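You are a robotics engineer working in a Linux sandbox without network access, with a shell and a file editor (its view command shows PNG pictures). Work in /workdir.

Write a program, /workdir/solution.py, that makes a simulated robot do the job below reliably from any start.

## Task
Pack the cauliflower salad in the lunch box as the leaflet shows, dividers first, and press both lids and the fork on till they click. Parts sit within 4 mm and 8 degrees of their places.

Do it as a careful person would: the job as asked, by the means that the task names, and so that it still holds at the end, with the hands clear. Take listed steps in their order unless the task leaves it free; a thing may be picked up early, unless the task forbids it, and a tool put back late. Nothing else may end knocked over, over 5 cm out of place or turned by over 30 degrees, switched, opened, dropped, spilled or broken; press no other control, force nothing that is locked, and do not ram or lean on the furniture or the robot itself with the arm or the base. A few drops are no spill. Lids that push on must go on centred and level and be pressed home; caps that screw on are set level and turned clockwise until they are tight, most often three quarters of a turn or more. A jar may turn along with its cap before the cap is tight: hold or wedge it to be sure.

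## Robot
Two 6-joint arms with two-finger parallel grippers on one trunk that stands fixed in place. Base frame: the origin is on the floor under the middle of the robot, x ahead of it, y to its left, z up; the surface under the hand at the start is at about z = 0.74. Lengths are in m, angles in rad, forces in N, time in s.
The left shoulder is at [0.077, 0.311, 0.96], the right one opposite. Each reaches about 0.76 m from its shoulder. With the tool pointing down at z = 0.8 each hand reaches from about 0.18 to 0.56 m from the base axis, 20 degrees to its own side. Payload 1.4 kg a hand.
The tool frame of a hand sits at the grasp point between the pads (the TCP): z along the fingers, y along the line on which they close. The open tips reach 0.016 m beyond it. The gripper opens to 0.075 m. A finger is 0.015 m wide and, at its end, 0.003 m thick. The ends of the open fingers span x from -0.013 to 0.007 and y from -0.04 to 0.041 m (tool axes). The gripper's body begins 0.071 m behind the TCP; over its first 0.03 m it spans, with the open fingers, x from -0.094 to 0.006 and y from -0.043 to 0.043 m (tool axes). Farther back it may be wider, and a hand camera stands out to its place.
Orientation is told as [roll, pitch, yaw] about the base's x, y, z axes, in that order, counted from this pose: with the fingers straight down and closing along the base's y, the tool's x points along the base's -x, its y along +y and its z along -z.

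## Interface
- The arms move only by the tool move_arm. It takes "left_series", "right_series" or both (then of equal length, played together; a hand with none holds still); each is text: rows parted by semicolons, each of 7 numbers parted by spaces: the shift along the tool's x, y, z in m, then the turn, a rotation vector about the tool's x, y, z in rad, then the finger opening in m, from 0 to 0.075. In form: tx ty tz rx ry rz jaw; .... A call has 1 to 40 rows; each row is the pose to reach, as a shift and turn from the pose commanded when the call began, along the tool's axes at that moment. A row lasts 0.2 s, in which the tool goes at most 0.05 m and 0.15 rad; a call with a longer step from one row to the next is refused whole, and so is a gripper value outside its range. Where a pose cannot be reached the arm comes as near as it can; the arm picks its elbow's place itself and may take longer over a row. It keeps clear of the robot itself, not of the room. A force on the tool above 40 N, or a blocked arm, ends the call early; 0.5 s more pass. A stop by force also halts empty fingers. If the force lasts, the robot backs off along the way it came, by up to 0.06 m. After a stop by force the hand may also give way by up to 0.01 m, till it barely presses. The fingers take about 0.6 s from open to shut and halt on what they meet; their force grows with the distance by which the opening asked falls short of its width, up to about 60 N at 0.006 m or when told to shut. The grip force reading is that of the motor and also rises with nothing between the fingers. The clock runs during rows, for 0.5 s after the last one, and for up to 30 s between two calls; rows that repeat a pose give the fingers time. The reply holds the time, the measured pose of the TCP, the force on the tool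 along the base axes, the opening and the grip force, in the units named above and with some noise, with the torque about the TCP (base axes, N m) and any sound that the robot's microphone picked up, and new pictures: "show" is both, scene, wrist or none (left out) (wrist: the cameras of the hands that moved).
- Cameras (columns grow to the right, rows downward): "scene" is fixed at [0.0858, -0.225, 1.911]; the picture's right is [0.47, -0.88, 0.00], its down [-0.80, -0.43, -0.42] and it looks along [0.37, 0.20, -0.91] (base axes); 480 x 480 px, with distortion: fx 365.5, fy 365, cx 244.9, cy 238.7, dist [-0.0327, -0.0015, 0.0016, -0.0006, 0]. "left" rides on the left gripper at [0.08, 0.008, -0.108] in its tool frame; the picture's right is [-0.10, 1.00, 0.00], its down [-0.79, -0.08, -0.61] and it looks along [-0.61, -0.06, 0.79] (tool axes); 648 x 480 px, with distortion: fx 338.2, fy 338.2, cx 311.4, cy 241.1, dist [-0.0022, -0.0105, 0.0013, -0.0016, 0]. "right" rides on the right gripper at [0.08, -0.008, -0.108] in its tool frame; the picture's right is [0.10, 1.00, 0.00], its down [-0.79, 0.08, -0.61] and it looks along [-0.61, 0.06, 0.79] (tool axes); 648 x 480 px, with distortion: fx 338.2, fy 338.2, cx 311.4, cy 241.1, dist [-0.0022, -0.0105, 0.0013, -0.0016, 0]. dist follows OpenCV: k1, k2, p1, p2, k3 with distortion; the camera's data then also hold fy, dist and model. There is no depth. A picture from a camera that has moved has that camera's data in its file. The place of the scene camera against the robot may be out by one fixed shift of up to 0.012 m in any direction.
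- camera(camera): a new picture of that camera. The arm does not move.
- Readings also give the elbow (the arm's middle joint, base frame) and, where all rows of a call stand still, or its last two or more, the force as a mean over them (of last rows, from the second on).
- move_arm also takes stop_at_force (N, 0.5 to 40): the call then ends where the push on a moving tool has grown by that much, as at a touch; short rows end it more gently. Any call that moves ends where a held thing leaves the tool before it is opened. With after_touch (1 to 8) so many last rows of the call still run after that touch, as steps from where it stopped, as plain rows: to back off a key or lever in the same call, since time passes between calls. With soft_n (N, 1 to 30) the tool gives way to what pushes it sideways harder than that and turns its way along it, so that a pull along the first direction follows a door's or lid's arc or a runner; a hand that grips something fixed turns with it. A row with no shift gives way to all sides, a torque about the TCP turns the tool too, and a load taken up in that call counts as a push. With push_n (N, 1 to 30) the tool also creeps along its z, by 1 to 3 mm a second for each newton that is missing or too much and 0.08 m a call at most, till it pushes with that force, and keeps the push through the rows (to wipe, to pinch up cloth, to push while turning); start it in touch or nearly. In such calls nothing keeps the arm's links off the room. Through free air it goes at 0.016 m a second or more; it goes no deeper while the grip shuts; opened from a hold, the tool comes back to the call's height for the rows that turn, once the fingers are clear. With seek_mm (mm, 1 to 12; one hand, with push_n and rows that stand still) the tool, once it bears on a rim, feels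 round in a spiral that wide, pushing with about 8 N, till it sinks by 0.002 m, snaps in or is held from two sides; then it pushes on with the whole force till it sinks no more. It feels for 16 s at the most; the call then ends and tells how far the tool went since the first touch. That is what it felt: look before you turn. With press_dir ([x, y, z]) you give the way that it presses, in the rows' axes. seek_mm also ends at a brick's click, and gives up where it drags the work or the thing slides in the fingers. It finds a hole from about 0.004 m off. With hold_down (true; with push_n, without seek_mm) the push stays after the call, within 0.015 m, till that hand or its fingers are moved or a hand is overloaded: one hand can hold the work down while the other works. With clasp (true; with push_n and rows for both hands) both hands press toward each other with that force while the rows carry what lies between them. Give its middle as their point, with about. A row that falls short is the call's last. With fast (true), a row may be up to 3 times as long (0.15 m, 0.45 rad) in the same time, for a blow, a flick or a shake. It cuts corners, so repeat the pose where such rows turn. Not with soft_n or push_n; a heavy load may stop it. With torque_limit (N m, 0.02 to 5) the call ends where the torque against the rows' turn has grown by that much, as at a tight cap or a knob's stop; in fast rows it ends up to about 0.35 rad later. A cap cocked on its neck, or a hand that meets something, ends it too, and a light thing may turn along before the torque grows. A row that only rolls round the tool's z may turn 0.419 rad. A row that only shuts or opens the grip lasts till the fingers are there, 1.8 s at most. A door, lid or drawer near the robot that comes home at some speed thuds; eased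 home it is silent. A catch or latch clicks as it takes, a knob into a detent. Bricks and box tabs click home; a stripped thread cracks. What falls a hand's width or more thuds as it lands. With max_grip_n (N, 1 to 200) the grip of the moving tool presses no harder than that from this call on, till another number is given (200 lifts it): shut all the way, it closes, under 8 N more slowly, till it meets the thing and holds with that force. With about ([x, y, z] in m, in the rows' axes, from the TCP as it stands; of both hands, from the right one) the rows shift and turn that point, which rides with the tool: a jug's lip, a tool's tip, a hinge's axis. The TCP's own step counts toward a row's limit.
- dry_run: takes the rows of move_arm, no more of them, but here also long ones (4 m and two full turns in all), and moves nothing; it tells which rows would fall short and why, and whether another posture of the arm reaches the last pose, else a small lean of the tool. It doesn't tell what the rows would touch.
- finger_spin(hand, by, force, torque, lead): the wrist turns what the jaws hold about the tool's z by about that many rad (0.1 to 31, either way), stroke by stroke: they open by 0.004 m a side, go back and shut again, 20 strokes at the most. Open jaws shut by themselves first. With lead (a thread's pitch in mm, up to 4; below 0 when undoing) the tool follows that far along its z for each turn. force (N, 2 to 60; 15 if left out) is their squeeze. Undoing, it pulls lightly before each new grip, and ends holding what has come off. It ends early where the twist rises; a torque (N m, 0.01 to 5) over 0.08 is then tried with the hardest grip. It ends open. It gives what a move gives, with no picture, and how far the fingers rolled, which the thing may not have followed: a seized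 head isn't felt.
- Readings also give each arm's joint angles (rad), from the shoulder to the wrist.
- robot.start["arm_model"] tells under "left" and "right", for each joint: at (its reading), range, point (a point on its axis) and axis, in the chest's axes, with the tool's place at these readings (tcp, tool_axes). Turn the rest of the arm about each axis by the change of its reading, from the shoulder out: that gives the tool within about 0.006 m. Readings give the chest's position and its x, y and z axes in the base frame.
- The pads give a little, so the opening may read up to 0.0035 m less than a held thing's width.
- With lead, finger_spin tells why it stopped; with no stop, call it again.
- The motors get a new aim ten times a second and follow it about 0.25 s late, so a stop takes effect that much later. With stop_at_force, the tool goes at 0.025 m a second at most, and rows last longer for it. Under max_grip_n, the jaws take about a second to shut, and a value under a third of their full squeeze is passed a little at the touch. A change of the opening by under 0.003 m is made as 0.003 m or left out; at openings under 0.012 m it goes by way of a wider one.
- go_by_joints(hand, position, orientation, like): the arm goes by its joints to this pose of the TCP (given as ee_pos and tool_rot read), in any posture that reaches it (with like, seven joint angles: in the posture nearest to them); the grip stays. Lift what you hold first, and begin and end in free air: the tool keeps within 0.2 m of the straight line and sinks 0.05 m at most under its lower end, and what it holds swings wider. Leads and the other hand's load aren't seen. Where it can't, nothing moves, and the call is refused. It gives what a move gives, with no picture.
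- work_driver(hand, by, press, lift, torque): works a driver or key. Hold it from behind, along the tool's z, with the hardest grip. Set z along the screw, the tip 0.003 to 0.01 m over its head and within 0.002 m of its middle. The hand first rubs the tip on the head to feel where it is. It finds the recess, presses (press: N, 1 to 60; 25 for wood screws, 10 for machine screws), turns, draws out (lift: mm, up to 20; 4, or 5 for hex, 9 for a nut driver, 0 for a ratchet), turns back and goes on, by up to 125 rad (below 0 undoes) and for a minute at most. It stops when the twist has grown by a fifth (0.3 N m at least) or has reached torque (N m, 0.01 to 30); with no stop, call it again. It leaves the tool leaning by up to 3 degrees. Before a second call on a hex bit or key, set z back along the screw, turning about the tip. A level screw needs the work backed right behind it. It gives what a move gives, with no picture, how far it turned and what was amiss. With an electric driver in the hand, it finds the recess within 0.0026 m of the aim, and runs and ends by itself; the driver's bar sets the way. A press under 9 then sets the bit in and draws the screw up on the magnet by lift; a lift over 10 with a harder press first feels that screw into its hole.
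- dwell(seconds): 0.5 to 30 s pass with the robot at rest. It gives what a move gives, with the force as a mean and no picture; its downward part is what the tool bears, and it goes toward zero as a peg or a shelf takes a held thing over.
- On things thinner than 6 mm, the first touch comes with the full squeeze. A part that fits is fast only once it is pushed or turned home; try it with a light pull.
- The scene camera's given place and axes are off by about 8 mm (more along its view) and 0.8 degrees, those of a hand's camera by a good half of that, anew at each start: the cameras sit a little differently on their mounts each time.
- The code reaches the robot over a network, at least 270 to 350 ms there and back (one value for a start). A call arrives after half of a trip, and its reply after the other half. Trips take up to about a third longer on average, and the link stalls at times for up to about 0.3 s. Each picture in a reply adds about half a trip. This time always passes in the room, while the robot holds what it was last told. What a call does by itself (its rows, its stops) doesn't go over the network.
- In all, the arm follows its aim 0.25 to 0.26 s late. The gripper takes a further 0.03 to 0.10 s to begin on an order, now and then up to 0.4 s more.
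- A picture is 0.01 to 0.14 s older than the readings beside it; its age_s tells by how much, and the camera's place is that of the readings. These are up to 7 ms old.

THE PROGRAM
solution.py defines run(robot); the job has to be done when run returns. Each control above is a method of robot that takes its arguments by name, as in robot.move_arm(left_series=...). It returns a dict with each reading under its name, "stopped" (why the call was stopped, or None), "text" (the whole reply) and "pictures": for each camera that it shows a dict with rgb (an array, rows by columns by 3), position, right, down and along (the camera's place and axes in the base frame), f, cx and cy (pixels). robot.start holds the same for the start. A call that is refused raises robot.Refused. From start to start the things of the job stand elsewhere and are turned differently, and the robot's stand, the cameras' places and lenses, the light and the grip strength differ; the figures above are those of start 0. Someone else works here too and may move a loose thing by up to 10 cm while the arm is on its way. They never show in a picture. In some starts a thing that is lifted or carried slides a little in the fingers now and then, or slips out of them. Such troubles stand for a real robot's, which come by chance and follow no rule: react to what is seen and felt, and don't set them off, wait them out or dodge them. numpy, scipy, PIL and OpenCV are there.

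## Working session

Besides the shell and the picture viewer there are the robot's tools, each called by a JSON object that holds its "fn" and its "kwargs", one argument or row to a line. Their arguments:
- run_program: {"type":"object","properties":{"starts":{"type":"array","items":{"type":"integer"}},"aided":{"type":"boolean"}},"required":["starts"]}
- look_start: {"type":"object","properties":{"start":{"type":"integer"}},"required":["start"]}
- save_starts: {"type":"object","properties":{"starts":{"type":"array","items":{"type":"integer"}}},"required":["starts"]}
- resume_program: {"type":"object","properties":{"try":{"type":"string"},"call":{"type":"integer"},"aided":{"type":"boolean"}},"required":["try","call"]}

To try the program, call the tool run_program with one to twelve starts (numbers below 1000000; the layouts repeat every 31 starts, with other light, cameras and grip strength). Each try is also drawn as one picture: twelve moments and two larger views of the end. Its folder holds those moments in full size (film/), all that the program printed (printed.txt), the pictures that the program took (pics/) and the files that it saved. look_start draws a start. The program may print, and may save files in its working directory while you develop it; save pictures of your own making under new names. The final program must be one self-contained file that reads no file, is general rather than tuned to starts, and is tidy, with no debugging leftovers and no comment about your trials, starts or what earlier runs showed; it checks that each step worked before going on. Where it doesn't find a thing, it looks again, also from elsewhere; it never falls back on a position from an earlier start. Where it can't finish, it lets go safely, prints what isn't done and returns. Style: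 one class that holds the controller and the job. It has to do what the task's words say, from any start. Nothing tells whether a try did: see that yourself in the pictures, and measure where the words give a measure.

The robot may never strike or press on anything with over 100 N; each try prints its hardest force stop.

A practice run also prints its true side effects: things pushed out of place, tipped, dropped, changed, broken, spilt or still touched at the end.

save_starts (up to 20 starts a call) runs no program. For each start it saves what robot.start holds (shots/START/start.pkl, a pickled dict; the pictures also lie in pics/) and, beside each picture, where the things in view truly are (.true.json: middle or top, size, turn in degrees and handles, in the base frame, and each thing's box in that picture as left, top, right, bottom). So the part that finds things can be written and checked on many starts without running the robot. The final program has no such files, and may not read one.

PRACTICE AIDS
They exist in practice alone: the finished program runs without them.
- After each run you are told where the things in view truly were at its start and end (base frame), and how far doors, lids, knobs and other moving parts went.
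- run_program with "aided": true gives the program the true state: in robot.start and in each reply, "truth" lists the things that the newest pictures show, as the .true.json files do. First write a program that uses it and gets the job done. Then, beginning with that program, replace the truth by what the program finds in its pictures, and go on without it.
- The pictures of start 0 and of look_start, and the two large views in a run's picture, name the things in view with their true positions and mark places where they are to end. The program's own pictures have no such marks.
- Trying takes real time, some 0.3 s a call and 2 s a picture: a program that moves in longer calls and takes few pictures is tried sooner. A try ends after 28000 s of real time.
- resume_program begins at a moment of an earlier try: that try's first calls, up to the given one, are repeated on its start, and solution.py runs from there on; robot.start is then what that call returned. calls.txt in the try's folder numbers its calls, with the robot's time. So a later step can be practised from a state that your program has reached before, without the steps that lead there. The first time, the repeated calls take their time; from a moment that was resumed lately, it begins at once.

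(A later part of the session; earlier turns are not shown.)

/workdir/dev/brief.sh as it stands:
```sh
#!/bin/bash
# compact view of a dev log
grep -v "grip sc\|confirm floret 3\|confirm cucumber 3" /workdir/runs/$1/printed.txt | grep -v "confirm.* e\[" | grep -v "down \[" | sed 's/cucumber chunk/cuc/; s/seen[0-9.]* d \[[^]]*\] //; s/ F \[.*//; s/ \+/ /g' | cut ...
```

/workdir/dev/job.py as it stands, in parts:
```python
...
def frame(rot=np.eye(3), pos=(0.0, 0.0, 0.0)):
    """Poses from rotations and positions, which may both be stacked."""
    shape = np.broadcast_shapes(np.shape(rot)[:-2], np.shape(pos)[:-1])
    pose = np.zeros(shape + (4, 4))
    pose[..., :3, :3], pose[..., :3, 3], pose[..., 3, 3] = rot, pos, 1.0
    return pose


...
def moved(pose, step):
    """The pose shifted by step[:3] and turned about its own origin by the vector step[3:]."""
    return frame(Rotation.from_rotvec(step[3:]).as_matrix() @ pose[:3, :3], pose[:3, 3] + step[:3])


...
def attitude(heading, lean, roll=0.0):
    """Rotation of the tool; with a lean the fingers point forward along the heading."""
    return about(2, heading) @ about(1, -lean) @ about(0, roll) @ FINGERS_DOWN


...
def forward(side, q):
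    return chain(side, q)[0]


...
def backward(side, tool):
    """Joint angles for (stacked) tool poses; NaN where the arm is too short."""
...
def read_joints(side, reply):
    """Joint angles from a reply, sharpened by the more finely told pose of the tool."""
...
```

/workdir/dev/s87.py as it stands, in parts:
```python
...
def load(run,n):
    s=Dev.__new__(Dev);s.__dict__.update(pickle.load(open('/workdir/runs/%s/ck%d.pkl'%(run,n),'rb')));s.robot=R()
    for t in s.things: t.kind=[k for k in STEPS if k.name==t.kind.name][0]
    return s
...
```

```bash
cd /workdir/dev; for r in 109 131 138 126 129; do echo == $r; ./brief.sh 046_start$r | awk '/DONE floret/&&!g{f=1;g=1} f; /DONE cuc/{f=0}' | grep -v "NO PLAN" | head -120; done
```

```text
== 109
486 DONE floret
486 STUDY cuc [0.518 0.411]
492 studied [0.5, 0.8, 0.59, 0.82, 0.13, 0.07, 0.09, 0.05, 0.2, 0.08, 0.03, 0.06] e[-0.6, 1.7, -0.4] t11/13
492 PICK cuc [0.57 0.135] left cost9.1 [0.45 0.04]
521 PICK cuc [0.452 0.039] right cost7.6 direct
 ! 534 move_arm ['stopped in row 8 (right hand): the held thing left the tool; the commanded pose is now the m
536 PICK FAILED w 0.0
536 STUDY cuc [0.448 0.039]
543 studied [0.87, 0.13, 0.09, 0.14, 0.17, 0.1, 0.07, 0.16, 0.09] e[1.1, 0.1, -0.0] t0/0
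543 PICK cuc [0.653 0.131] left cost10.1 [0.45 0.1 ]
571 PUT FAILED
583 PUT FAILED
596 PUT FAILED
596 PUT FAILED
609 STUDY cuc [0.508 0.12 ]
615 studied [0.96] e[0.4, 0.6, -0.1] t0/0
615 PICK cuc [0.517 0.411] left cost9.9 [0.45 0.1 ]
640 PUT FAILED
653 PUT FAILED
664 PUT FAILED
664 PUT FAILED
677 STUDY cuc [0.588 0.16 ]
684 studied [0.97] e[-0.3, 1.1, -0.2] t0/0
684 PICK cuc [0.449 0.038] right cost7.6 direct
687 PICK FAILED w 0.0
687 STUDY cuc [0.449 0.038]
694 admit [('cucumb', 0.94), ('cucumb', 0.2), ('cucumb', 0.83)] [('cuc', 'e[0.8, -0.4, 0.3] t0/0')]
694 studied [0.01, 0.05] e[13.1, -54.9, -0.0] t0/0
694 PICK cuc [0.507 0.127] left cost9.1 [0.49 0.12]
724 PICK cuc [0.49 0.121] right cost7.6 direct
 ! 737 move_arm ['stopped in row 8 (right hand): the held thing left the tool; the commanded pose is now the m
739 PICK FAILED w 0.0
739 STUDY cuc [0.489 0.125]
746 studied [0.89] e[0.9, 0.5, -0.6] t0/0
746 PICK cuc [0.586 0.161] left cost9.3 [0.45 0.04]
777 PICK cuc [0.452 0.048] right cost8.6 direct
799 let go est[-1.6, -2.5, 25.1] t10
801 *** BIAS 0 (0, -0.0045)
802 confirm cucumber 1 sc0.92 est[0.5, -2.9, -0.0] t0 TRUE[1.1, -2.4, -0.0] t0
802 INSPECT 1
808 PICK cuc [0.489 0.123] left cost6.7 [0.45 0.04]
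840 STUDY cuc [0.448 0.04 ]
846 studied [0.88] e[0.3, 0.4, -0.3] t0/0
846 PICK cuc [0.45 0.047] right cost6.1 direct
872 let go est[0.5, 0.2, 19.1] t1
875 confirm cucumber 1 sc0.93 est[0.7, 0.8, 0.3] t0 TRUE[1.2, 1.6, -0.0] t0
875 PICK cuc [0.437 0.093] right cost5.7 direct
905 let go est[-0.5, -0.4, 19.6] t0
908 confirm cucumber 1 sc0.91 est[0.9, 0.8, 0.4] t0 TRUE[1.2, 1.1, -0.0] t0
908 INSPECT 3
914 DONE cuc
== 131
443 DONE floret
443 PICK cuc [0.594 0.257] left cost3.8 direct
476 let go est[-2.6, 3.9, 18.1] t11
478 *** BIAS 0 (0, 0.0045)
479 confirm cucumber 1 sc0.89 est[0.6, 3.0, 0.2] t0 TRUE[-0.0, 3.1, -0.0] t0
479 INSPECT 1
485 SLIDE side_strokes est[0.3, 3.0, 0.2] t0 TRUE[0.0, 3.2, -0.0] t0
485 NO SLIDE
485 PICK cuc [0.495 0.421] left cost4.2 direct
515 let go est[1.9, -0.2, 19.8] t5
518 confirm cucumber 1 sc0.88 est[1.4, -0.6, 0.4] t0 TRUE[0.9, 0.4, -0.0] t0
518 PICK cuc [0.459 0.505] left cost3.0 direct
548 let go est[0.4, -0.0, 19.2] t0
551 confirm cucumber 1 sc0.82 est[0.2, -0.3, 0.5] t0 TRUE[0.0, 0.2, -0.0] t0
551 INSPECT 3
557 DONE cuc
== 138
343 DONE floret
343 PICK cuc [0.389 0.054] right cost1.4 direct
370 let go est[-2.2, 4.0, 3.6] t10
372 *** BIAS 0 (0, 0.0045)
373 confirm cucumber 1 sc0.82 est[-1.0, 3.7, 0.0] t0 TRUE[-1.5, 4.0, -0.0] t0
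373 INSPECT 1
379 SLIDE side_strokes est[-1.1, 3.8, -0.0] t0 TRUE[-1.5, 4.0, -0.0] t0
379 NO SLIDE
379 SLIDE top_strokes est[-1.1, 3.8, -0.0] t0 TRUE[-1.5, 4.0, -0.0] t0
382 confirm cucumber 1 sc0.85 est[-1.3, 3.7, 0.2] t0 TRUE[-1.5, 4.1, -0.0] t0
392 slid to est[-15.7, 5.9, 0.1] t0
392 STUDY cuc [ 0.571 -0.082]
398 studied [0.85, 0.14, 0.23, 0.55, 0.37, 0.21, 0.18, 0.39, 0.29] est[-12.4, 5.7, -0.1] t0 TRUE[-12.3, 5.9, -
398 SLIDE side_strokes est[-12.4, 5.7, -0.1] t0 TRUE[-12.3, 5.9, -0.0] t0
401 confirm cucumber 1 sc0.84 est[-12.4, 5.3, 0.1] t0 TRUE[-12.3, 5.8, -0.0] t0
414 slid to est[-12.9, 3.5, 0.1] t0
414 STUDY cuc [ 0.574 -0.084]
420 studied [0.85, 0.21, 0.26, 0.54, 0.32, 0.19, 0.19, 0.42, 0.32] est[-1.9, 3.7, 0.5] t0 TRUE[-1.4, 4.2, -0.0
420 SLIDE side_strokes est[-1.9, 3.7, 0.5] t0 TRUE[-1.4, 4.2, -0.0] t0
420 NO SLIDE
420 SLIDE top_strokes est[-1.9, 3.7, 0.5] t0 TRUE[-1.4, 4.2, -0.0] t0
423 confirm cucumber 1 sc0.85 est[-2.1, 3.4, 0.6] t0 TRUE[-1.4, 4.2, -0.0] t0
436 slid to est[-17.8, 6.1, 0.5] t0
436 STUDY cuc [ 0.569 -0.083]
442 studied [0.85, 0.18, 0.23, 0.54, 0.36, 0.22, 0.18, 0.39, 0.27] est[-15.4, 5.9, -0.0] t0 TRUE[-15.5, 5.7, -
442 PICK cuc [ 0.576 -0.08 ] right cost6.2 direct
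444 confirm cucumber 1 sc0.89 est[-15.3, 5.7, 0.2] t0 TRUE[-15.4, 5.8, -0.0] t0
469 let go est[-2.9, 0.2, 11.4] t10
472 confirm cucumber 1 sc0.82 est[-2.0, -0.1, 0.1] t0 TRUE[-2.2, 0.3, -0.0] t0
472 PICK cuc [0.673 0.235] left cost4.7 [0.4 0.06]
496 PICK cuc [0.397 0.059] right cost2.3 direct
522 let go est[2.5, 0.5, 3.8] t11
525 confirm cucumber 1 sc0.88 est[1.0, 1.2, 0.5] t0 TRUE[0.5, 1.7, -0.0] t0
525 PICK cuc [0.635 0.399] left cost3.7 [0.4 0.06]
553 PICK cuc [0.4 0.059] right cost1.7 direct
594 let go est[0.4, 0.3, -0.5] t1
597 confirm cucumber 1 sc0.85 est[0.8, 0.6, 0.1] t0 TRUE[0.1, 0.9, -0.0] t0
597 INSPECT 3
603 DONE cuc
== 126
395 DONE floret
395 PICK cuc [0.663 0.313] left cost4.5 [0.39 0.02]
418 PICK cuc [0.388 0.02 ] left cost1.7 direct
449 let go est[-2.9, -4.7, 3.4] t10
451 *** BIAS 0 (0, -0.0045)
452 confirm cucumber 1 sc0.82 est[-3.3, -4.7, 0.5] t0 TRUE[-3.0, -5.9, -0.0] t0
452 INSPECT 1
458 SLIDE side_strokes est[-3.5, -5.3, 0.2] t0 TRUE[-3.1, -5.9, -0.0] t0
458 NO SLIDE
458 PICK cuc [0.552 0.001] left cost7.0 direct
460 confirm cucumber 1 sc0.85 est[-3.2, -4.4, 0.6] t0 TRUE[-3.1, -6.0, -0.0] t0
488 let go est[-4.4, 0.0, 9.4] t10
491 confirm cucumber 1 sc0.83 est[-3.3, -0.4, 0.4] t0 TRUE[-3.1, -1.0, -0.0] t0
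491 INSPECT 1
497 SLIDE side_strokes est[-3.8, -0.7, 0.4] t0 TRUE[-3.1, -0.9, -0.0] t0
500 confirm cucumber 1 sc0.85 est[-3.7, 0.2, 0.7] t0 TRUE[-3.0, -0.9, -0.0] t0
510 slid to est[-0.1, 0.4, 0.7] t0
510 STUDY cuc [0.556 0.007]
516 studied [0.89] est[-1.9, -0.5, 0.5] t0 TRUE[-1.1, -1.0, -0.0] t0
516 PICK cuc [0.514 0.378] left cost1.7 direct
550 let go est[3.0, -0.1, 5.3] t11
553 confirm cucumber 1 sc0.81 est[2.7, -0.5, 0.4] t0 TRUE[2.9, -1.6, -0.0] t0
553 INSPECT 1
559 PICK cuc [0.626 0.423] left cost1.7 direct
585 let go est[-0.0, 0.1, 6.0] t0
588 confirm cucumber 1 sc0.81 est[-0.5, 0.2, 0.3] t0 TRUE[-0.1, -0.8, -0.0] t0
588 INSPECT 3
594 DONE cuc
== 129
434 DONE floret
434 PICK cuc [0.402 0.063] right cost1.1 direct
460 let go est[-2.4, 0.1, 5.7] t11
463 confirm cucumber 1 sc0.88 est[-0.6, -0.2, 0.4] t0 TRUE[-1.2, -0.4, -0.0] t0
463 PICK cuc [0.402 0.22 ] left cost2.6 [0.3 0.1]
487 PICK cuc [0.3 0.1] right cost1.1 direct
517 let go est[3.0, 3.8, 11.4] t10
519 *** BIAS 1 (0, 0.0045)
520 confirm cucumber 1 sc0.87 est[3.6, 3.8, 0.5] t0 TRUE[2.9, 3.6, -0.0] t0
520 INSPECT 1
526 SLIDE side_strokes est[3.4, 3.9, 0.2] t0 TRUE[2.9, 3.6, -0.0] t0
529 confirm cucumber 1 sc0.90 est[3.3, 3.7, 0.6] t0 TRUE[2.9, 3.6, -0.0] t0
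542 slid to est[-0.2, 1.7, 0.6] t0
542 STUDY cuc [ 0.397 -0.126]
548 studied [0.88, 0.24, 0.26, 0.24, 0.32, 0.26, 0.21, 0.32, 0.32] est[0.9, 2.9, 0.3] t0 TRUE[0.9, 2.7, -0.0] 
548 PICK cuc [0.321 0.435] left cost2.1 [0.3 0.1]
573 PICK cuc [0.298 0.1 ] right cost0.6 direct
601 let go est[0.1, 0.1, 7.1] t0
604 confirm cucumber 1 sc0.85 est[0.2, 0.1, 0.2] t0 TRUE[-0.2, 0.2, -0.0] t0
604 INSPECT 3
610 SLIDE side_strokes est[1.0, 3.0, 0.3] t0 TRUE[0.8, 2.8, -0.0] t0
610 NO SLIDE
610 INSPECT 3
616 DONE cuc
```

```bash
cd /workdir/dev; awk '($1>=543 && $1<=690) || ($1=="!" && $2>=543 && $2<=690)' ../runs/046_start109/printed.txt | cut -c1-170; echo; awk '($1>=610 && $1<=655) || ($1>=734 && $1<=768)' ../runs/046_start140/printed.txt | cut -c1-170
```

```text
543   studied [0.87, 0.13, 0.09, 0.14, 0.17, 0.1, 0.07, 0.16, 0.09] e[1.1, 0.1, -0.0] t0/0
543 PICK cucumber chunk [0.653 0.131] left cost10.1 [0.45 0.1 ]
545   confirm cucumber 1 sc0.97 seen1.00 d [0.0, 0.1, 0.8] e[-0.4, 1.7, -0.7] t0/0
557   down [3.3, -0.4, 3.3] [-1.2, 0.7, -0.2] att [-15.0, 37.0, -0.0] F [-11.0, 3.0, 1.0]
561   grip sc0.87 seen0.70 w 39.9 d [-1.2, 0.0, -0.6] [-0.0, 0.1, 0.0] e[-0.3, 0.1, 0.9] t0/2
570   down [17.4, -5.3, 12.8] [-1.8, -3.4, -0.0] att [0.0, 37.0, -0.0] F [2.0, -1.0, 7.0]
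571   PUT FAILED
573   grip sc0.07 seen0.68 w 39.9 d [-0.0, 0.0, -0.1] [-0.0, 0.0, 0.0] e[2.6, 5.5, -7.1] t0/39
582   down [3.0, 3.0, 8.0] [0.8, -0.2, -1.0] att [60.0, 37.0, -0.0] F [2.0, -4.0, 10.0]
583   PUT FAILED
586   grip sc0.03 seen0.68 w 39.9 d [0.1, -0.0, 0.0] [-0.0, -0.0, 0.0] e[-0.7, -2.6, -15.6] t0/7
595   down [-0.2, -0.0, 6.7] [-1.0, 0.8, 0.7] att [-105.0, 37.0, -0.0] F [5.0, -0.0, 10.0]
596   PUT FAILED
596   PUT FAILED
598   grip sc0.04 seen0.69 w 39.9 d [0.3, -0.0, 0.2] [-0.0, 0.0, 0.0] e[-1.5, -3.9, -15.5] t0/4
607   down [-1.0, 1.7, -4.8] [0.5, 0.9, 0.9] att [-105.0, 37.0, -0.0] F [-5.0, 1.0, 2.0]
609 STUDY cucumber chunk [0.508 0.12 ]
615   studied [0.96] e[0.4, 0.6, -0.1] t0/0
615 PICK cucumber chunk [0.517 0.411] left cost9.9 [0.45 0.1 ]
617   confirm cucumber 1 sc0.90 seen1.00 d [-0.3, 0.4, 0.4] e[-0.9, 2.3, 0.0] t11/13
626   down [0.8, 1.2, -0.3] [-0.5, -0.1, 0.3] att [-58.0, -13.0, 11.0] F [-1.0, -1.0, 2.0]
630   grip sc0.60 seen0.73 w 40.2 d [-0.1, -0.0, 0.4] [-0.0, -0.2, -0.0] e[0.5, 0.9, -0.4] t1/1
639   down [1.3, 3.6, 9.9] [-0.0, 0.4, 0.0] att [-105.0, -18.0, -0.0] F [-5.0, 3.0, 9.0]
640   PUT FAILED
643   grip sc0.30 seen0.66 w 40.2 d [-1.5, -0.1, -0.9] [-0.0, 0.2, -0.0] e[1.7, 1.2, -12.3] t1/2
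652   down [0.1, -0.3, 10.2] [-1.1, 0.8, 0.1] att [60.0, -18.0, -0.0] F [-6.0, 2.0, 8.0]
653   PUT FAILED
655   grip sc0.30 seen0.64 w 40.2 d [0.1, -0.0, -0.3] [-0.0, -0.0, -0.0] e[1.3, 0.8, -11.8] t1/3
663   down [-0.5, -1.3, 10.6] [-1.2, 0.4, -0.8] att [90.0, -18.0, -0.0] F [-4.0, 2.0, 9.0]
664   PUT FAILED
664   PUT FAILED
666   grip sc0.38 seen0.65 w 40.2 d [0.1, -0.1, -0.5] [-0.0, -0.1, -0.0] e[1.1, 1.8, -11.7] t1/3
675   down [-1.5, 0.4, -2.3] [0.9, 0.5, -0.5] att [105.0, -18.0, -0.0] F [-8.0, 1.0, 1.0]
677 STUDY cucumber chunk [0.588 0.16 ]
684   studied [0.97] e[-0.3, 1.1, -0.2] t0/0
684 PICK cucumber chunk [0.449 0.038] right cost7.6 direct
687   confirm cucumber 1 sc0.00 seen0.93 d [0.3, 0.3, 0.0] e[13.1, -54.9, -0.0] t0/0
687   PICK FAILED w 0.0
687 STUDY cucumber chunk [0.449 0.038]

610   confirm cucumber 1 sc0.91 seen0.68 d [0.9, 0.8, -0.0] est[0.9, 0.8, -0.0] t0 TRUE[1.3, 0.9, -0.0] t0
610 PICK cucumber chunk [0.655 0.131] left cost7.3 direct
613   confirm cucumber 1 sc0.93 seen1.00 d [0.3, -0.1, 1.6] e[1.8, 1.6, 1.1] t0/0
625   down [-0.8, 0.4, -1.0] [-0.1, -0.4, 0.2] att [-15.0, 37.0, -0.0] F [2.0, -0.0, 2.0]
627   PUT FAILED
627   PUT FAILED
629   grip sc0.77 seen0.69 w 40.0 d [1.2, -0.0, 0.7] [0.0, -0.0, -0.0] e[1.8, 1.0, -0.0] t11/12
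634   down [-0.0, -0.1, 0.3] [0.7, 0.6, -0.5] att [-0.0, 25.0, 0.0] F [-1.0, 0.0, 2.0]
636 STUDY cucumber chunk [0.449 0.04 ]
642   studied [0.94] e[1.8, 1.2, -0.2] t0/0
642 PICK cucumber chunk [0.519 0.411] left cost6.8 direct
644   confirm cucumber 1 sc0.93 seen1.00 d [0.2, 0.3, 1.0] e[1.5, 2.2, 3.9] t13/13
650   down [1.9, 0.1, 17.4] [-0.9, -1.2, -0.1] att [113.0, 30.0, -15.0] F [8.0, -0.0, -2.0]
652   PICK FAILED w 63.9
652 STUDY cucumber chunk [0.519 0.411]
734   confirm cucumber 1 sc0.93 seen0.64 d [1.4, -0.6, 0.1] est[1.5, -0.5, 0.2] t0 TRUE[0.9, -0.5, -0.0] t0
734 PICK cucumber chunk [0.519 0.411] left cost3.9 [0.45 0.12]
737   confirm cucumber 1 sc0.86 seen1.00 d [-1.3, 0.2, 0.2] e[-0.5, 2.3, 3.2] t13/13
745   down [2.1, -0.5, -0.1] [1.0, 0.1, -0.5] att [-57.0, -12.0, 12.0] F [-5.0, 0.0, 1.0]
749   grip sc0.73 seen0.70 w 40.0 d [-0.1, 0.3, -0.6] [0.0, -0.3, 0.0] e[2.1, 1.3, 1.7] t0/1
756   down [0.7, -0.2, 5.2] [-0.4, 0.1, -0.0] att [-135.0, -20.0, 0.0] F [5.0, -4.0, -3.0]
757   PUT FAILED
760   grip sc0.77 seen0.74 w 40.0 d [-0.6, -0.2, 0.8] [-0.0, -0.1, -0.0] e[-0.2, 1.2, 1.0] t0/1
765   down [-0.3, 0.1, 1.1] [-0.7, 0.0, 0.3] att [60.0, -20.0, -0.0] F [-1.0, -0.0, 3.0]
768   confirm cucumber 1 sc0.95 seen1.00 d [-1.1, -0.4, 0.6] e[0.1, 1.6, 0.6] t0/0
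768 PICK cucumber chunk [0.448 0.12 ] right cost2.4 direct
```

```bash
cd /workdir/dev; awk '($1>=1195 && $1<=1310) || ($1=="!" && $2>=1195 && $2<=1310)' ../runs/046_start109/printed.txt | cut -c1-170;  awk '($1>=914 && $1<=1195)' ../runs/046_start109/printed.txt | grep -v "grip sc\|down \[\|confirm" | cut -c1-130
```

```text
1195   pressed 19 True
1195 DONE lunch box lid
1195 PICK fork [ 0.449 -0.075] left cost4.8 [0.43 0.06]
1198   confirm fork 1 sc0.79 seen0.95 d [-1.4, -1.1, -0.1] 
1210   down [3.9, 8.5, 0.7] [0.4, 0.1, 1.1] att [-92.0, 15.0, -0.0] F [0.0, 0.0, -0.0]
1214   grip sc0.61 seen0.43 w 13.2 d [-0.3, 0.3, 0.4] [0.0, -0.3, -0.0] 
1223   down [4.4, 6.8, -1.6] [0.2, -0.3, 1.1] att [-90.0, 14.0, 0.0] F [2.0, -0.0, 0.0]
1226   confirm fork 1 sc0.66 seen0.95 d [5.0, 3.4, -0.5] e[0.3, -4.6, -0.7] t0/0
1226 PICK fork [0.433 0.063] left cost2.1 direct
1229   confirm fork 1 sc0.00 seen0.73 d [0.4, 4.2, 0.7] e[0.3, -4.6, -0.7] t0/0
1229   PICK FAILED w 38.1
1229 STUDY fork [0.433 0.063]
1236   studied [0.88, 0.54, 0.71, 0.78, 0.59, 0.63, 0.58, 0.52, 0.46, 0.52, 0.46, 0.46] 
1236 PICK fork [0.434 0.068] left cost3.0 direct
1238   confirm fork 1 sc0.00 seen0.70 d [-0.3, -0.1, 1.0] e[1.0, 0.4, -0.5] t0/0
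1238   PICK FAILED w 38.1
1238 STUDY fork [0.434 0.068]
1245   studied [0.82, 0.51, 0.67, 0.73, 0.6, 0.61, 0.56, 0.49, 0.47, 0.47, 0.46, 0.45] 
1245 PICK fork [0.434 0.068] left cost3.8 [0.43 0.12]
1247   confirm fork 1 sc0.82 seen0.95 d [-1.4, 0.6, 0.0] e[-0.6, 0.8, -0.6] t0/0
1259   down [6.2, 4.9, 1.0] [0.1, -1.0, 0.9] att [-88.0, 0.0, 0.0] F [2.0, -1.0, -1.0]
   ! 1261 move_arm ['stopped in row 14 (left hand): the held thing left the tool; the commanded pose is now the measured one']
1263   PICK FAILED w 0.0
1263 STUDY fork [0.443 0.081]
1269   admit [('fork', 0.67), ('fork', 0.34), ('fork', 0.34), ('fork', 0.25)] [('fork', '')]
1269   studied [0.03, 0.0, 0.03] 
1269 STUDY fork [0.411 0.092]
1275   studied [0.7, 0.57, 0.75, 0.6, 0.61, 0.66, 0.63, 0.72, 0.52, 0.51, 0.53, 0.54, 0.56] 
1275 PICK fork [0.412 0.092] left cost24.9 [0.43 0.12]
1277   confirm fork 1 sc0.51 seen0.56 d [0.1, -0.3, 0.7] e[1.4, -1.1, 1.6] t172/180
1286   down [0.6, -0.5, 0.6] [-0.4, 0.4, 0.4] att [83.0, 0.0, -7.0] F [-0.0, -0.0, 3.0]
1290   grip sc0.89 seen0.39 w 13.5 d [1.2, 0.3, -0.3] [-0.0, 0.5, 0.0] e[-0.1, -1.4, 1.2] t127/133
1297   down [0.9, 0.1, 0.7] [0.0, -0.1, 0.0] att [90.0, 0.0, -54.0] F [-2.0, -0.0, 4.0]
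1299 STUDY fork [0.428 0.12 ]
1306   admit [('fork', 0.75), ('fork', 0.41), ('fork', 0.28), ('fork', 0.63), ('fork', 0.28), ('fork', 0.44)] [('fork', 'e[-0.3, -0.8, 1.7] t176/180')]
1306   studied [0.17, 0.16, 0.29, 0.27, 0.32, 0.34, 0.3, 0.43, 0.44, 0.44, 0.44, 0.43] e[-23.6, -2.0, -0.1] t0/180
1306 STUDY fork [0.451 0.121]
914 DONE cucumber chunk
914 PICK corn cup [0.486 0.183] left cost3.1 [0.45 0.04]
946 STUDY corn cup [0.448 0.04 ]
952   studied [0.99] e[1.1, 0.3, 0.0] t0/0
952 PICK corn cup [0.45 0.05] right cost1.6 direct
986   let go est[0.4, -0.4, 1.1] t0 F [-1.0, -0.0, 2.0]
989 DONE corn cup
989 PICK dressing pot [0.445 0.263] left cost6.0 [0.45 0.14]
1020 PICK dressing pot [0.446 0.146] right cost4.5 direct
1043   let go est[1.4, 0.3, 1.0] t0 F [0.0, 1.0, 2.0]
1046 DONE dressing pot
1046 PICK dressing pot lid [0.441 0.389] left cost9.1 [0.45 0.06]
1078 STUDY dressing pot lid [0.448 0.06 ]
1084   studied [1.0] e[0.4, 0.3, 0.1] t0/0
1084 PICK dressing pot lid [0.453 0.067] right cost6.6 direct
1116   let go est[1.1, 1.3, -0.3] t1 F [-0.0, 0.0, 2.0]
1118 PRESS dressing pot lid
1133   pressed 16 True
1133 DONE dressing pot lid
1133 INSPECT 6
1140 DONE floret
1140 INSPECT 3
1147 DONE cucumber chunk
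1147 PICK lunch box lid [ 0.676 -0.417] right cost3.6 direct
1175   let go est[0.7, 0.3, 2.7] t0 F [1.0, 1.0, 2.0]
1177 PRESS lunch box lid
1180   covered
1195   pressed 19 True
1195 DONE lunch box lid
1195 PICK fork [ 0.449 -0.075] left cost4.8 [0.43 0.06]
```

```bash
cd /workdir/dev; cat > s129.py <<'EOF'
from devrun import *
import sys
L=load('/workdir/runs/'+sys.argv[1]);side=sys.argv[2];a,b=int(sys.argv[3]),int(sys.argv[4]);every=int(sys.argv[5])
pose=forward(side,read_joints(side,L[0][2]));acc=[]
for n,(name,kw,r) in enumerate(L):
    if name=='move_arm' and side+'_series' in kw:
        row=np.array(kw[side+'_series'].split(';')[-1].split(),float)
        pose=pose@moved(np.eye(4),row[:6])
        q=read_joints(side,r);aim=backward(side,pose)
        acc.append((aim-q)*1e3)
        if a<=n<=b and len(acc)>=every:
            print(n,np.round(np.mean(acc,0)),'q',np.round(q,2),r[side+'_ft_force'],[l for l in r['text'].split('\n') if 'allow' in l][:1]);acc=[]
        if n<a: acc=[]
    if name=='go_by_joints' and kw['hand']==side:
        roll,pitch,yaw=kw['orientation'];pose=frame(attitude(yaw,-pitch,roll),kw['position']);print(n,'reset')
EOF
OMP_NUM_THREADS=1 python s129.py 046_start109 left 0 1420 25 | cut -c1-60; OMP_NUM_THREADS=1 python s129.py 046_start109 left 1195 1226 1 | cut -c1-200
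```

```text
155 [-0.  7. -8.  8. -3.  1.] q [-0.02  1.   -0.73  1.15  0.
186 [ 1. 21.  0. -5. 10.  2.] q [-0.46  1.17 -0.68  0.5   0.
215 [  1.  17.  -0. -16.  -4.  -4.] q [-0.45  1.06 -0.6   0.
247 [ -0.  14. -12.   8.   5.  -0.] q [-0.45  1.15 -0.66  0.
276 [-0. 19. -7. -1. 11.  1.] q [-0.49  1.23 -0.81  0.51 -0.
307 [ 1. 12. -5.  0.  6. -3.] q [-0.49  1.17 -0.83  0.61 -0.
337 [-0.  9. -1. -7.  8.  6.] q [ 0.09  0.84 -0.17  0.73 -0.
366 [  1.   3.   5. -13.   2.   5.] q [ 0.06  1.09 -0.56  0.
395 [ 1. 11. -6. -5.  4.  3.] q [ 0.12  1.25 -0.81  0.33 -0.
423 [  2.  15.   5. -18.   3.   1.] q [-0.47  0.72  0.17  0.
452 [ 4. 18. -3. -4.  8.  2.] q [-0.47  1.14 -0.9   0.89 -0.
483 [-3. 18. -5. -2. 11.  3.] q [-0.51  0.98 -0.62  0.78  0.
515 [-3. 12.  0. -4. 10.  2.] q [-0.62  0.81 -0.07  0.56  0.
560 [-11. -11.  10.   8. -21. -15.] q [-0.56  0.42  0.4   0.
588 [-15.   6.  11.  22. -44.  -6.] q [-0.33  0.76 -0.05  0.
618 [-14.  -2.  15.  -9. -29.   1.] q [ 0.05  0.84 -0.34  1.
645 [-11.   6.  15. -13. -38.   6.] q [-0.27  0.91 -0.25  0.
672 [-16.   4.  11.  -5. -27.  -5.] q [-0.11  1.13 -0.59  0.
707 [-14.   2.   1.   6. -29.   2.] q [-0.41  1.03 -0.45  0.
753 [-17. -28.   5.  11. -33.  -4.] q [-0.28  1.11 -0.68  0.
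812 [-28. -57.   9.  17. -27.  -6.] q [-0.25  0.79 -0.2   0.
838 [-31. -50.  14.  20. -23.  -5.] q [-0.73  0.95 -0.26  0.
937 [-27. -33.   5.  24. -27.   2.] q [-0.77  0.94 -0.25  0.
1004 [-25. -38.   9.  25. -36.   2.] q [ 0.05  0.97 -0.28  1
1058 [-23. -26.  10.  20. -36.   6.] q [ 0.33  0.75  0.12  0
1139 [-29. -45.   3.  32. -19.  -5.] q [-0.54  1.13 -0.87  0
1222 [-31. -62.  12.  24. -33.  -6.] q [-0.44  0.73  0.13  0
1257 [-29. -53.  -2.  38. -30.  -7.] q [-0.53  0.84 -0.07  0
1262 reset
1292 [-3. -1.  1. -2.  3. -0.] q [-0.34  0.51  1.13 -0.98  0
1324 [ 2. 10. -5. -8.  6.  6.] q [-0.43  0.62 -0.01  0.9   0
1357 [-0. 10. -5. -4.  7.  2.] q [-0.43  0.7   0.1   0.65  0
1387 [  2.   5.  -2. -11.   9.  -0.] q [-0.39  0.18  1.27 -0
1420 [  2.  13.  -1. -10.  -8.  -1.] q [-0.32  0.72  1.11 -1
1197 [-32. -13. -31.  59. -39.   9.] q [-0.67  1.01 -0.62  1.05 -0.19  0.92] [-7.9, 6.2, -1.2] ["left joints allow a turn about the tool's z of: [1.047, -3.142]"]
1199 [-31. -26.  -9.  44. -38.   9.] q [-0.67  1.03 -0.64  1.06 -0.19  0.92] [-1.0, 1.4, 0.7] ["left joints allow a turn about the tool's z of: [1.047, -3.142]"]
1200 [-33. -92.  27.  -5. -26.   3.] q [-0.68  1.02 -0.62  1.02 -0.19  0.92] [9.4, -6.9, -1.3] ["left joints allow a turn about the tool's z of: [1.047, -3.142]"]
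1201 [-33. -54.  25.  -2. -26.   3.] q [-0.68  1.02 -0.57  0.95 -0.19  0.92] [3.8, -3.2, 0.9] ["left joints allow a turn about the tool's z of: [1.047, -3.142]"]
1202 [-33. -25.  18.  -1. -26.   2.] q [-0.68  1.09 -0.56  0.93 -0.19  0.92] [-0.2, -0.8, 2.2] ["left joints allow a turn about the tool's z of: [1.047, -3.142]"]
1203 [-34. -94.  28.  -3. -26.  -0.] q [-0.68  1.07 -0.54  0.91 -0.19  0.92] [8.5, -6.5, -0.3] ["left joints allow a turn about the tool's z of: [1.047, -3.142]"]
1204 [-33. -92.  21.  39. -26. -16.] q [-0.68  1.07 -0.54  0.92 -0.19  0.92] [8.6, -6.2, -2.6] ["left joints allow a turn about the tool's z of: [1.047, -2.967]"]
1205 [-34. -93.  21.  32. -26. -14.] q [-0.68  1.07 -0.54  0.92 -0.19  0.92] [3.8, -2.6, -2.1] ["left joints allow a turn about the tool's z of: [1.047, -2.967]"]
1206 [-33. -92.  21.  32. -26. -14.] q [-0.68  1.07 -0.54  0.92 -0.19  0.92] [7.2, -3.7, -2.1] ["left joints allow a turn about the tool's z of: [1.047, -2.967]"]
1207 [-33. -56.  20.  -4. -26. -13.] q [-0.68  1.07 -0.54  0.89 -0.19  0.92] [1.1, -0.9, 1.2] ["left joints allow a turn about the tool's z of: [1.047, -2.967]"]
1208 [-33. -56.  19.  -3. -26. -21.] q [-0.68  1.07 -0.54  0.89 -0.19  0.92] [1.4, -0.4, -0.2] ["left joints allow a turn about the tool's z of: [1.047, -2.967]"]
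1209 [-33. -56.  29.  -6. -26. -13.] q [-0.68  1.07 -0.51  0.85 -0.19  0.92] [2.4, -1.1, 1.2] ["left joints allow a turn about the tool's z of: [1.047, -2.967]"]
1210 [-33. -56.  21.  31. -26. -13.] q [-0.68  1.07 -0.51  0.86 -0.19  0.92] [-1.2, 2.2, 0.8] ["left joints allow a turn about the tool's z of: [1.047, -2.967]"]
1211 [-33. -55.  21.  31. -26. -13.] q [-0.68  1.07 -0.51  0.86 -0.19  0.92] [-1.2, 1.5, 0.6] ["left joints allow a turn about the tool's z of: [1.047, -2.967]"]
1212 [-22. -87. -23.  51. -27.  10.] q [-0.64  1.01 -0.62  1.06 -0.19  0.92] [-1.4, 0.2, -3.6] ["left joints allow a turn about the tool's z of: [1.047, -3.142]"]
1213 [-19. -83.   9.   9. -46.   6.] q [-0.42  0.61  0.06  0.82 -0.2   1.14] [6.4, -3.2, -0.6] ["left joints allow a turn about the tool's z of: [0.873, -3.316]"]
1215 [-33. -28.   3.  10. -41. -15.] q [-0.44  0.65  0.07  0.78 -0.2   1.13] [-0.9, 0.6, 1.7] ["left joints allow a turn about the tool's z of: [0.873, -3.316]"]
1216 [-33. -31.  16.  11. -41. -12.] q [-0.44  0.66  0.11  0.7  -0.2   1.13] [0.8, 0.9, 1.9] ["left joints allow a turn about the tool's z of: [0.873, -3.316]"]
1217 [-33. -31.  29.   3. -40. -11.] q [-0.44  0.74  0.12  0.63 -0.2   1.13] [0.5, 1.0, 3.7] ["left joints allow a turn about the tool's z of: [0.873, -3.316]"]
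1218 [-34. -91.  20.  54. -39. -12.] q [-0.44  0.73  0.12  0.64 -0.2   1.13] [5.5, -2.8, -2.4] ["left joints allow a turn about the tool's z of: [0.873, -3.316]"]
1219 [-34. -91.  18.  52. -39. -12.] q [-0.44  0.73  0.12  0.64 -0.2   1.13] [5.9, -2.3, -3.0] ["left joints allow a turn about the tool's z of: [0.873, -3.316]"]
1220 [-34. -91.  18.  49. -39. -11.] q [-0.44  0.73  0.12  0.64 -0.21  1.13] [5.4, -2.6, -3.1] ["left joints allow a turn about the tool's z of: [0.873, -3.316]"]
1221 [-34. -91.  18.  49. -39. -12.] q [-0.43  0.73  0.12  0.64 -0.21  1.13] [3.6, -2.0, -3.1] ["left joints allow a turn about the tool's z of: [0.873, -3.316]"]
1222 [-33. -73.  26.   2. -39. -11.] q [-0.44  0.73  0.13  0.6  -0.2   1.12] [4.2, -1.2, -1.4] ["left joints allow a turn about the tool's z of: [0.873, -3.316]"]
1223 [-35. -55.  19.  47. -28. -11.] q [-0.44  0.73  0.13  0.61 -0.2   1.12] [0.6, -0.4, 0.4] ["left joints allow a turn about the tool's z of: [0.873, -3.316]"]
1224 [-35. -55.  18.  48. -28. -11.] q [-0.44  0.73  0.14  0.6  -0.2   1.12] [1.7, -0.2, 0.3] ["left joints allow a turn about the tool's z of: [0.873, -3.316]"]
1225 [-19. -75. -35.  64. -28.  10.] q [-0.41  0.6   0.07  0.81 -0.2   1.13] [0.3, 0.5, -4.1] ["left joints allow a turn about the tool's z of: [0.873, -3.316]"]
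1262 reset
```

```bash
cd /workdir/dev; OMP_NUM_THREADS=1 python s129.py 046_start109 left 510 560 1 | cut -c1-90;  OMP_NUM_THREADS=1 python s129.py 046_start109 left 715 760 1 | cut -c1-90; cat > s130.py <<'EOF'
from devrun import *
L=load('/workdir/runs/046_start109')
for n in (532,533,534,535,536): 
    name,kw,r=L[n]
    print(n,name,r.get('left_ee_pos'),r.get('left_tool_rot'),r.get('left_joint angles'))
print(L[534][2]['text']);print(L[535][2]['text'])
EOF
OMP_NUM_THREADS=1 python s130.py; grep -l "out of reach" ../runs/*/printed.txt
```

```text
510 [ -3.  29.  11. -25.  21. -10.] q [-0.62  0.76 -0.17  0.74  0.21 -0.57] [0.3, 0.7, 2.7
511 [ -3.  22.  25. -36.  16.  -9.] q [-0.62  0.79 -0.12  0.66  0.21 -0.57] [0.5, 0.1, 2.8
512 [ -3.  24.  16. -27.  16.  14.] q [-0.62  0.82 -0.08  0.57  0.21 -0.56] [0.4, -1.0, 1.
513 [ -2. -36.  10. -21.  16. -11.] q [-0.62  0.8  -0.08  0.57  0.22 -0.59] [5.9, -3.1, -2
514 [ -2.  31.  10. -25. -21.  15.] q [-0.62  0.8  -0.08  0.56  0.21 -0.57] [0.3, 0.4, 2.8
515 [ -3.  30.   7. -19. -15.  10.] q [-0.62  0.81 -0.07  0.56  0.21 -0.57] [-0.3, 0.6, 2.
516 [ -3.  21.   5. -16. -17.  13.] q [-0.62  0.81 -0.07  0.56  0.2  -0.56] [1.6, -1.6, 2.
517 [ -3.  31.   4. -17. -14.  11.] q [-0.62  0.83 -0.07  0.53  0.2  -0.56] [-0.9, -0.8, 2
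518 [ -1.  18.   5.  40.  18. -12.] q [-0.62  0.84 -0.07  0.53  0.21 -0.58] [-2.5, 1.3, 1.
519 [ -1.  18.   5.  21.  17. -10.] q [-0.62  0.84 -0.07  0.55  0.21 -0.58] [-0.6, 0.6, 0.
520 [  5. -35. -21.  23.  17.  12.] q [-0.62  0.71 -0.17  0.77  0.21 -0.57] [-1.0, -0.4, -
522 [  4.  15. -23.  24. -18.  12.] q [0.56 0.06 0.21 1.09 0.   0.07] [-4.6, -3.4, -3.5] [
538 [-19.   3. -13.  33. -45.   2.] q [-0.41  0.58  0.2   0.45 -0.45  0.91] [-6.4, 1.5, 0.
540 [-19.   5. -12.  31.  -4. -16.] q [-0.58  0.9  -0.47  1.01  0.07 -0.18] [-8.6, 6.9, -0
542 [-21.  -1. -17.  38.  -5. -19.] q [-0.79  0.67  0.05  0.64  0.59 -1.11] [-2.9, 6.7, 0.
544 [ -8.   8.  10.  17. -41.  -1.] q [-0.27  1.09 -0.74  0.57  0.05  0.01] [-12.7, 3.3, -
546 [ -9.   5.  18.  10. -38.  -6.] q [-0.27  1.09 -0.74  0.57  0.04  0.01] [-13.5, 2.9, -
547 [-19.   8.  25. -16. -18. -30.] q [-0.28  1.09 -0.71  0.53  0.05  0.01] [2.1, -0.6, 2.
548 [-12.   9.  49. -36. -38. -26.] q [-0.28  1.09 -0.63  0.44  0.02  0.  ] [0.4, -0.5, 2.
549 [-13.  11.  21. -21. -38. -25.] q [-0.28  1.15 -0.63  0.42  0.01 -0.  ] [-4.0, 1.2, 2.
550 [-13. -59.  24.  21. -37. -25.] q [-0.28  1.15 -0.64  0.43  0.   -0.  ] [2.2, -0.4, -2
551 [-13. -60.  30. -22. -36. -19.] q [-0.28  1.14 -0.62  0.41 -0.   -0.  ] [11.9, -3.9, -
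552 [-12. -46.  -6.  32. -28. -28.] q [-0.28  1.14 -0.66  0.43  0.   -0.01] [-1.0, 1.2, -2
553 [-13. -44.  41.  20. -28. -28.] q [-0.28  1.14 -0.66  0.43  0.   -0.01] [8.1, -1.8, -1
554 [-14. -42.  36. -25. -26. -29.] q [-0.28  1.14 -0.61  0.38 -0.   -0.01] [8.0, -3.0, -0
555 [-14. -42.  36. -19. -27. -29.] q [-0.28  1.14 -0.61  0.38 -0.   -0.01] [7.8, -2.4, -0
556 [-14.   8.  21. -21. -28. -27.] q [-0.28  1.18 -0.61  0.36  0.   -0.01] [-6.0, 1.2, 2.
557 [-14.   5.   1.  26. -26. -20.] q [-0.28  1.18 -0.66  0.4  -0.   -0.01] [-10.9, 2.9, 1
558 [-12.   2.  14.  14. -28. -20.] q [-0.28  1.18 -0.67  0.42  0.   -0.01] [-3.6, 1.5, 1.
559 [-11. -58. -23.  33. -28. -19.] q [-0.28  1.11 -0.79  0.62  0.   -0.01] [-0.7, -0.2, -
560 [-22. -55.  13.  -0.   5. -30.] q [-0.56  0.42  0.4   0.17  0.35 -0.45] [6.0, -3.4, -1
1262 reset
715 [-14.   5.  27. -19. -44.   9.] q [-0.37  0.87 -0.32  1.03  0.16 -1.66] [0.6, -1.9, 3.
716 [-16.   5.  16. -14. -40.   7.] q [-0.37  0.93 -0.32  0.99  0.15 -1.66] [-0.3, -0.8, 1
717 [-13. -55.  16. -10. -40.   7.] q [-0.37  0.92 -0.32  0.99  0.15 -1.66] [7.2, -2.6, -2
718 [-13. -43.  10.  -5. -40.  10.] q [-0.37  0.92 -0.31  0.98  0.15 -1.65] [6.9, -3.0, -1
719 [-14. -44.  11.  -7. -40. -16.] q [-0.37  0.92 -0.31  0.98  0.15 -1.67] [2.8, -1.4, -2
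720 [-14. -42.  10.  -6. -39.  13.] q [-0.37  0.92 -0.31  0.98  0.15 -1.66] [6.7, -2.8, -1
721 [-14.  11.  10.  -9. -39.   7.] q [-0.37  0.95 -0.31  0.95  0.15 -1.66] [-4.1, 2.2, 3.
722 [-14.  12.  10.  -9. -42.   9.] q [-0.37  0.95 -0.31  0.95  0.16 -1.66] [-0.3, -0.5, -
723 [-13. -48. -24.  38. -28.   7.] q [-0.37  0.85 -0.42  1.17  0.16 -1.66] [-0.3, 0.9, -2
725 [  5.  -3. -43.  53. -35.  20.] q [ 0.56 -0.01  0.24  1.07  0.    0.06] [2.3, -0.1, -2
741 [-32. -21. -16.  49. -46.   4.] q [-0.2   0.57  0.23  0.44 -0.46  0.91] [-7.4, 1.6, 0.
743 [-32. -15. -19.  48. -11. -18.] q [-0.38  0.88 -0.42  0.98  0.07 -0.18] [-9.1, 5.0, -0
745 [-31. -29. -17.  58.  -6. -19.] q [-0.59  0.67  0.07  0.62  0.59 -1.12] [-4.6, 5.7, 0.
747 [-20.  -6.   0.  11. -43.   3.] q [-0.26  1.05 -0.7   0.9   0.22 -0.49] [-1.7, 0.7, 2.
749 [-20.  -7.   1.  11. -44.   0.] q [-0.26  1.05 -0.7   0.9   0.22 -0.49] [-4.3, 1.3, 1.
750 [-27. -70.  21.   2. -28. -22.] q [-0.29  1.04 -0.68  0.87  0.22 -0.5 ] [8.5, -1.0, -0
751 [-19. -48.  38. -10. -45. -15.] q [-0.28  1.04 -0.64  0.8   0.19 -0.5 ] [5.7, -2.1, 1.
752 [-21. -26.  44. -13. -45. -14.] q [-0.28  1.1  -0.62  0.77  0.19 -0.5 ] [-1.3, -0.5, 2
753 [-30. -30.  -2.  41.  -6. -21.] q [-0.28  1.11 -0.68  0.83  0.24 -0.5 ] [-10.6, 3.6, -
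754 [-34. -84.  40.  -3. -13. -20.] q [-0.28  1.09 -0.61  0.76  0.24 -0.51] [11.0, -2.6, -
755 [-34. -79.  15.  58. -12. -15.] q [-0.29  1.09 -0.61  0.76  0.24 -0.51] [8.1, -1.2, -1
756 [-18. -85.  16.  38. -46.   2.] q [-0.28  1.09 -0.61  0.78  0.19 -0.49] [5.0, -3.0, -3
757 [-19. -56.  35. -10. -47.  -1.] q [-0.28  1.09 -0.61  0.75  0.19 -0.49] [4.9, -2.4, 0.
758 [-19. -56.  33.  -3. -45. -23.] q [-0.28  1.09 -0.61  0.75  0.18 -0.5 ] [4.0, -1.8, -0
759 [-30. -54.  41.  -6.  -5. -24.] q [-0.28  1.09 -0.57  0.7   0.23 -0.5 ] [6.0, -0.9, 0.
760 [-32. -54.  38.  -3.  -7. -24.] q [-0.28  1.08 -0.57  0.69  0.23 -0.5 ] [5.2, -0.7, 0.
1262 reset
532 move_arm [0.3106, 0.461, 0.9744] [0.016, -0.22, 0.483] [-0.56, 0.061, 0.0, 1.77, 1.091, 1.569, -0.075]
533 move_arm [0.3107, 0.4612, 0.9745] [0.016, -0.22, 0.483] [-0.56, 0.061, 0.0, 1.77, 1.091, 1.569, -0.077]
534 move_arm [0.3109, 0.4613, 0.9747] [0.018, -0.22, 0.483] [-0.56, 0.061, 0.0, 1.77, 1.091, 1.571, -0.075]
535 go_by_joints [0.3109, 0.4613, 0.9747] [0.018, -0.22, 0.483] [-0.56, 0.061, 0.0, 1.77, 1.091, 1.571, -0.075]
536 dwell [0.3109, 0.4613, 0.9747] [0.018, -0.22, 0.483] [-0.56, 0.061, 0.0, 1.77, 1.091, 1.571, -0.075]
time: 1231.3
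left_ee_pos: [0.3109, 0.4613, 0.9747]
left_tool_rot: [0.018, -0.22, 0.483]
left_ft_force: [0.5, 0.9, 0.1]
left_wrist_torque: [0.01, -0.02, 0.03]
left_gripper_width: 0.0594
left_grip_force: 0.1
left_joint angles: [-0.56, 0.061, 0.0, 1.77, 1.091, 1.571, -0.075]
left_elbow: [0.0911, 0.3189, 1.2241]
right_ee_pos: [0.4526, 0.0287, 0.8063]
right_tool_rot: [0.028, -0.672, 1.304]
right_ft_force: [-0.6, -0.1, 0.0]
right_wrist_torque: [-0.03, -0.02, 0.0]
right_gripper_width: 0.0219
right_grip_force: 0.1
right_joint angles: [0.602, 0.763, 0.0, 1.559, 0.29, 1.134, -0.59]
right_elbow: [0.227, -0.1849, 1.151]
right joints allow a turn about the tool's z of: [2.618, -1.396]
chest position: [-0.0001, 0.0, 0.96]
chest axes: [[1.0, 0.0, 0.0], [0.0, 1.0, 0.0], [0.0, 0.0, 1.0]]
stopped in row 8 (right hand): the held thing left the tool; the commanded pose is now the measured one
time: 1232.3
left_ee_pos: [0.3109, 0.4613, 0.9747]
left_tool_rot: [0.018, -0.22, 0.483]
left_ft_force: [0.6, 0.3, 1.2]
left_wrist_torque: [0.02, -0.03, 0.06]
left_gripper_width: 0.0594
left_grip_force: 0.2
left_joint angles: [-0.56, 0.061, 0.0, 1.77, 1.091, 1.571, -0.075]
left_elbow: [0.0911, 0.3189, 1.2241]
right_ee_pos: [0.4522, 0.0291, 0.8063]
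right_tool_rot: [0.028, -0.672, 1.304]
right_ft_force: [-0.2, 0.0, -0.9]
right_wrist_torque: [-0.01, 0.0, -0.01]
right_gripper_width: 0.0
right_grip_force: 29.9
right_joint angles: [0.604, 0.763, 0.0, 1.559, 0.29, 1.134, -0.59]
right_elbow: [0.227, -0.1849, 1.151]
chest position: [-0.0001, 0.0, 0.96]
chest axes: [[1.0, 0.0, 0.0], [0.0, 1.0, 0.0], [0.0, 0.0, 1.0]]
../runs/003_start1/printed.txt
../runs/011_start11/printed.txt
../runs/011_start4/printed.txt
../runs/024_start31/printed.txt
../runs/024_start32/printed.txt
../runs/025_start35/printed.txt
../runs/029_start37/printed.txt
../runs/033_start39/printed.txt
../runs/046_start131/printed.txt
```

```bash
cd /workdir/dev; python - <<'EOF'
s=open('s129.py').read()
s+="""    if name=='go_by_joints' and kw['hand']!=side: print(n,'other reset',L[n-1][2]['stopped'])
    if name=='move_arm' and r['stopped'] and side+'_series' not in kw: pose=forward(side,read_joints(side,r));print(n,'emulated')
"""
open('s129.py','w').write(s)
EOF
OMP_NUM_THREADS=1 python s129.py 046_start109 left 400 1420 40 | cut -c1-45; grep -n "out of reach" ../runs/046_start131/printed.txt ../runs/033_start39/printed.txt ../runs/029_start37/printed.txt| cut -c1-330; for a in left right; do OMP_NUM_THREADS=1 python s129.py 046_start131 $a 0 1420 40 | cut -c1-45; done
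```

```text
446 [  3.  17.   2. -11.   5.  -1.] q [ 0.26 
498 [-2. 19. -4. -0.  9.  4.] q [-0.34  1.09 
534 emulated
535 other reset stopped in row 8 (right hand)
559 [-1.  5. -1. -1.  1. -0.] q [-0.28  1.11 
603 [  1.  27.   4.  -4. -15.   4.] q [-0.25 
649 [  3.  19.   1. -14.  -9.   4.] q [-0.27 
701 [-0. 19. -9. -8.  1.  2.] q [-0.41  0.99 
737 emulated
738 other reset stopped in row 8 (right hand)
762 [ 0. -0. -2. -5. -6.  1.] q [-0.28  1.02 
837 [-3.  0.  1. -6. -0.  2.] q [-0.73  0.95 
993 [-1.  4. -1. -4. -4.  2.] q [ 0.05  0.87 
1062 [ 2. 18. -1. -2. -7.  6.] q [ 0.33  0.76
1216 [-3. -4.  1. -2.  1.  1.] q [-0.44  0.66
1262 reset
1272 [-1. -2. -4.  8. -5. -1.] q [-0.55  0.62
1323 [  2.  11.  -1. -13.   8.   5.] q [-0.43
1375 [ 1.  5. -3. -5.  7.  1.] q [-0.23  0.49
../runs/046_start131/printed.txt:45:   ! 229 move_arm ["left hand out of reach, approached as far as the arm can: row 1 (row 1: the arm can't take that pose from this posture; short by 0.0 m and 0.052 rad)"]
../runs/033_start39/printed.txt:64:   ! 308 move_arm ["left hand out of reach, approached as far as the arm can: row 1 (row 1: the arm can't take that pose from this posture; short by 0.0 m and 0.052 rad)"]
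../runs/029_start37/printed.txt:5:   ! 474 move_arm ['left hand out of reach, approached as far as the arm can: row 3 (row 3: joint 4 at its end (1 is at the shoulder); short by 0.022 m and 0.052 rad)']
181 [-1.  8. -1. -4.  4. -2.] q [-0.37  1.12 
230 reset
233 [-4. 12. -1. -5. 12. -1.] q [-0.36  0.97 
281 [-1. 18.  1.  1.  5.  2.] q [ 0.31  1.13 
325 [ 2. 15.  2. -6.  2. -0.] q [-0.29  1.05 
373 [  1.  19.   1. -10.   7.   3.] q [ 0.52 
422 [ -3.  -1.   8. -10.   1.  -1.] q [-0.33 
472 [ 0.  7.  4. -8.  5. -1.] q [-0.35  1.18 
524 [-1.  3.  5. -7. -5. -2.] q [ 0.59  0.71 
573 [-2. 14. -1. -4. -8. -0.] q [-0.58  0.95 
675 [-2. 13. -1. -5. -5. -0.] q [ 0.71  0.74 
793 [-3. 26.  3.  9.  9.  3.] q [-0.87  0.76 
96 [-1. 10. -6. -0. -2.  2.] q [ 0.8   1.07 -
144 [ 0.  2. -2. -5. -3.  5.] q [ 0.68  1.02 
230 other reset None
643 [  1.  15.   6. -17.  -0.   4.] q [ 0.67 
720 [  0.   1.   2. -13.   6.  -1.] q [ 0.49 
```

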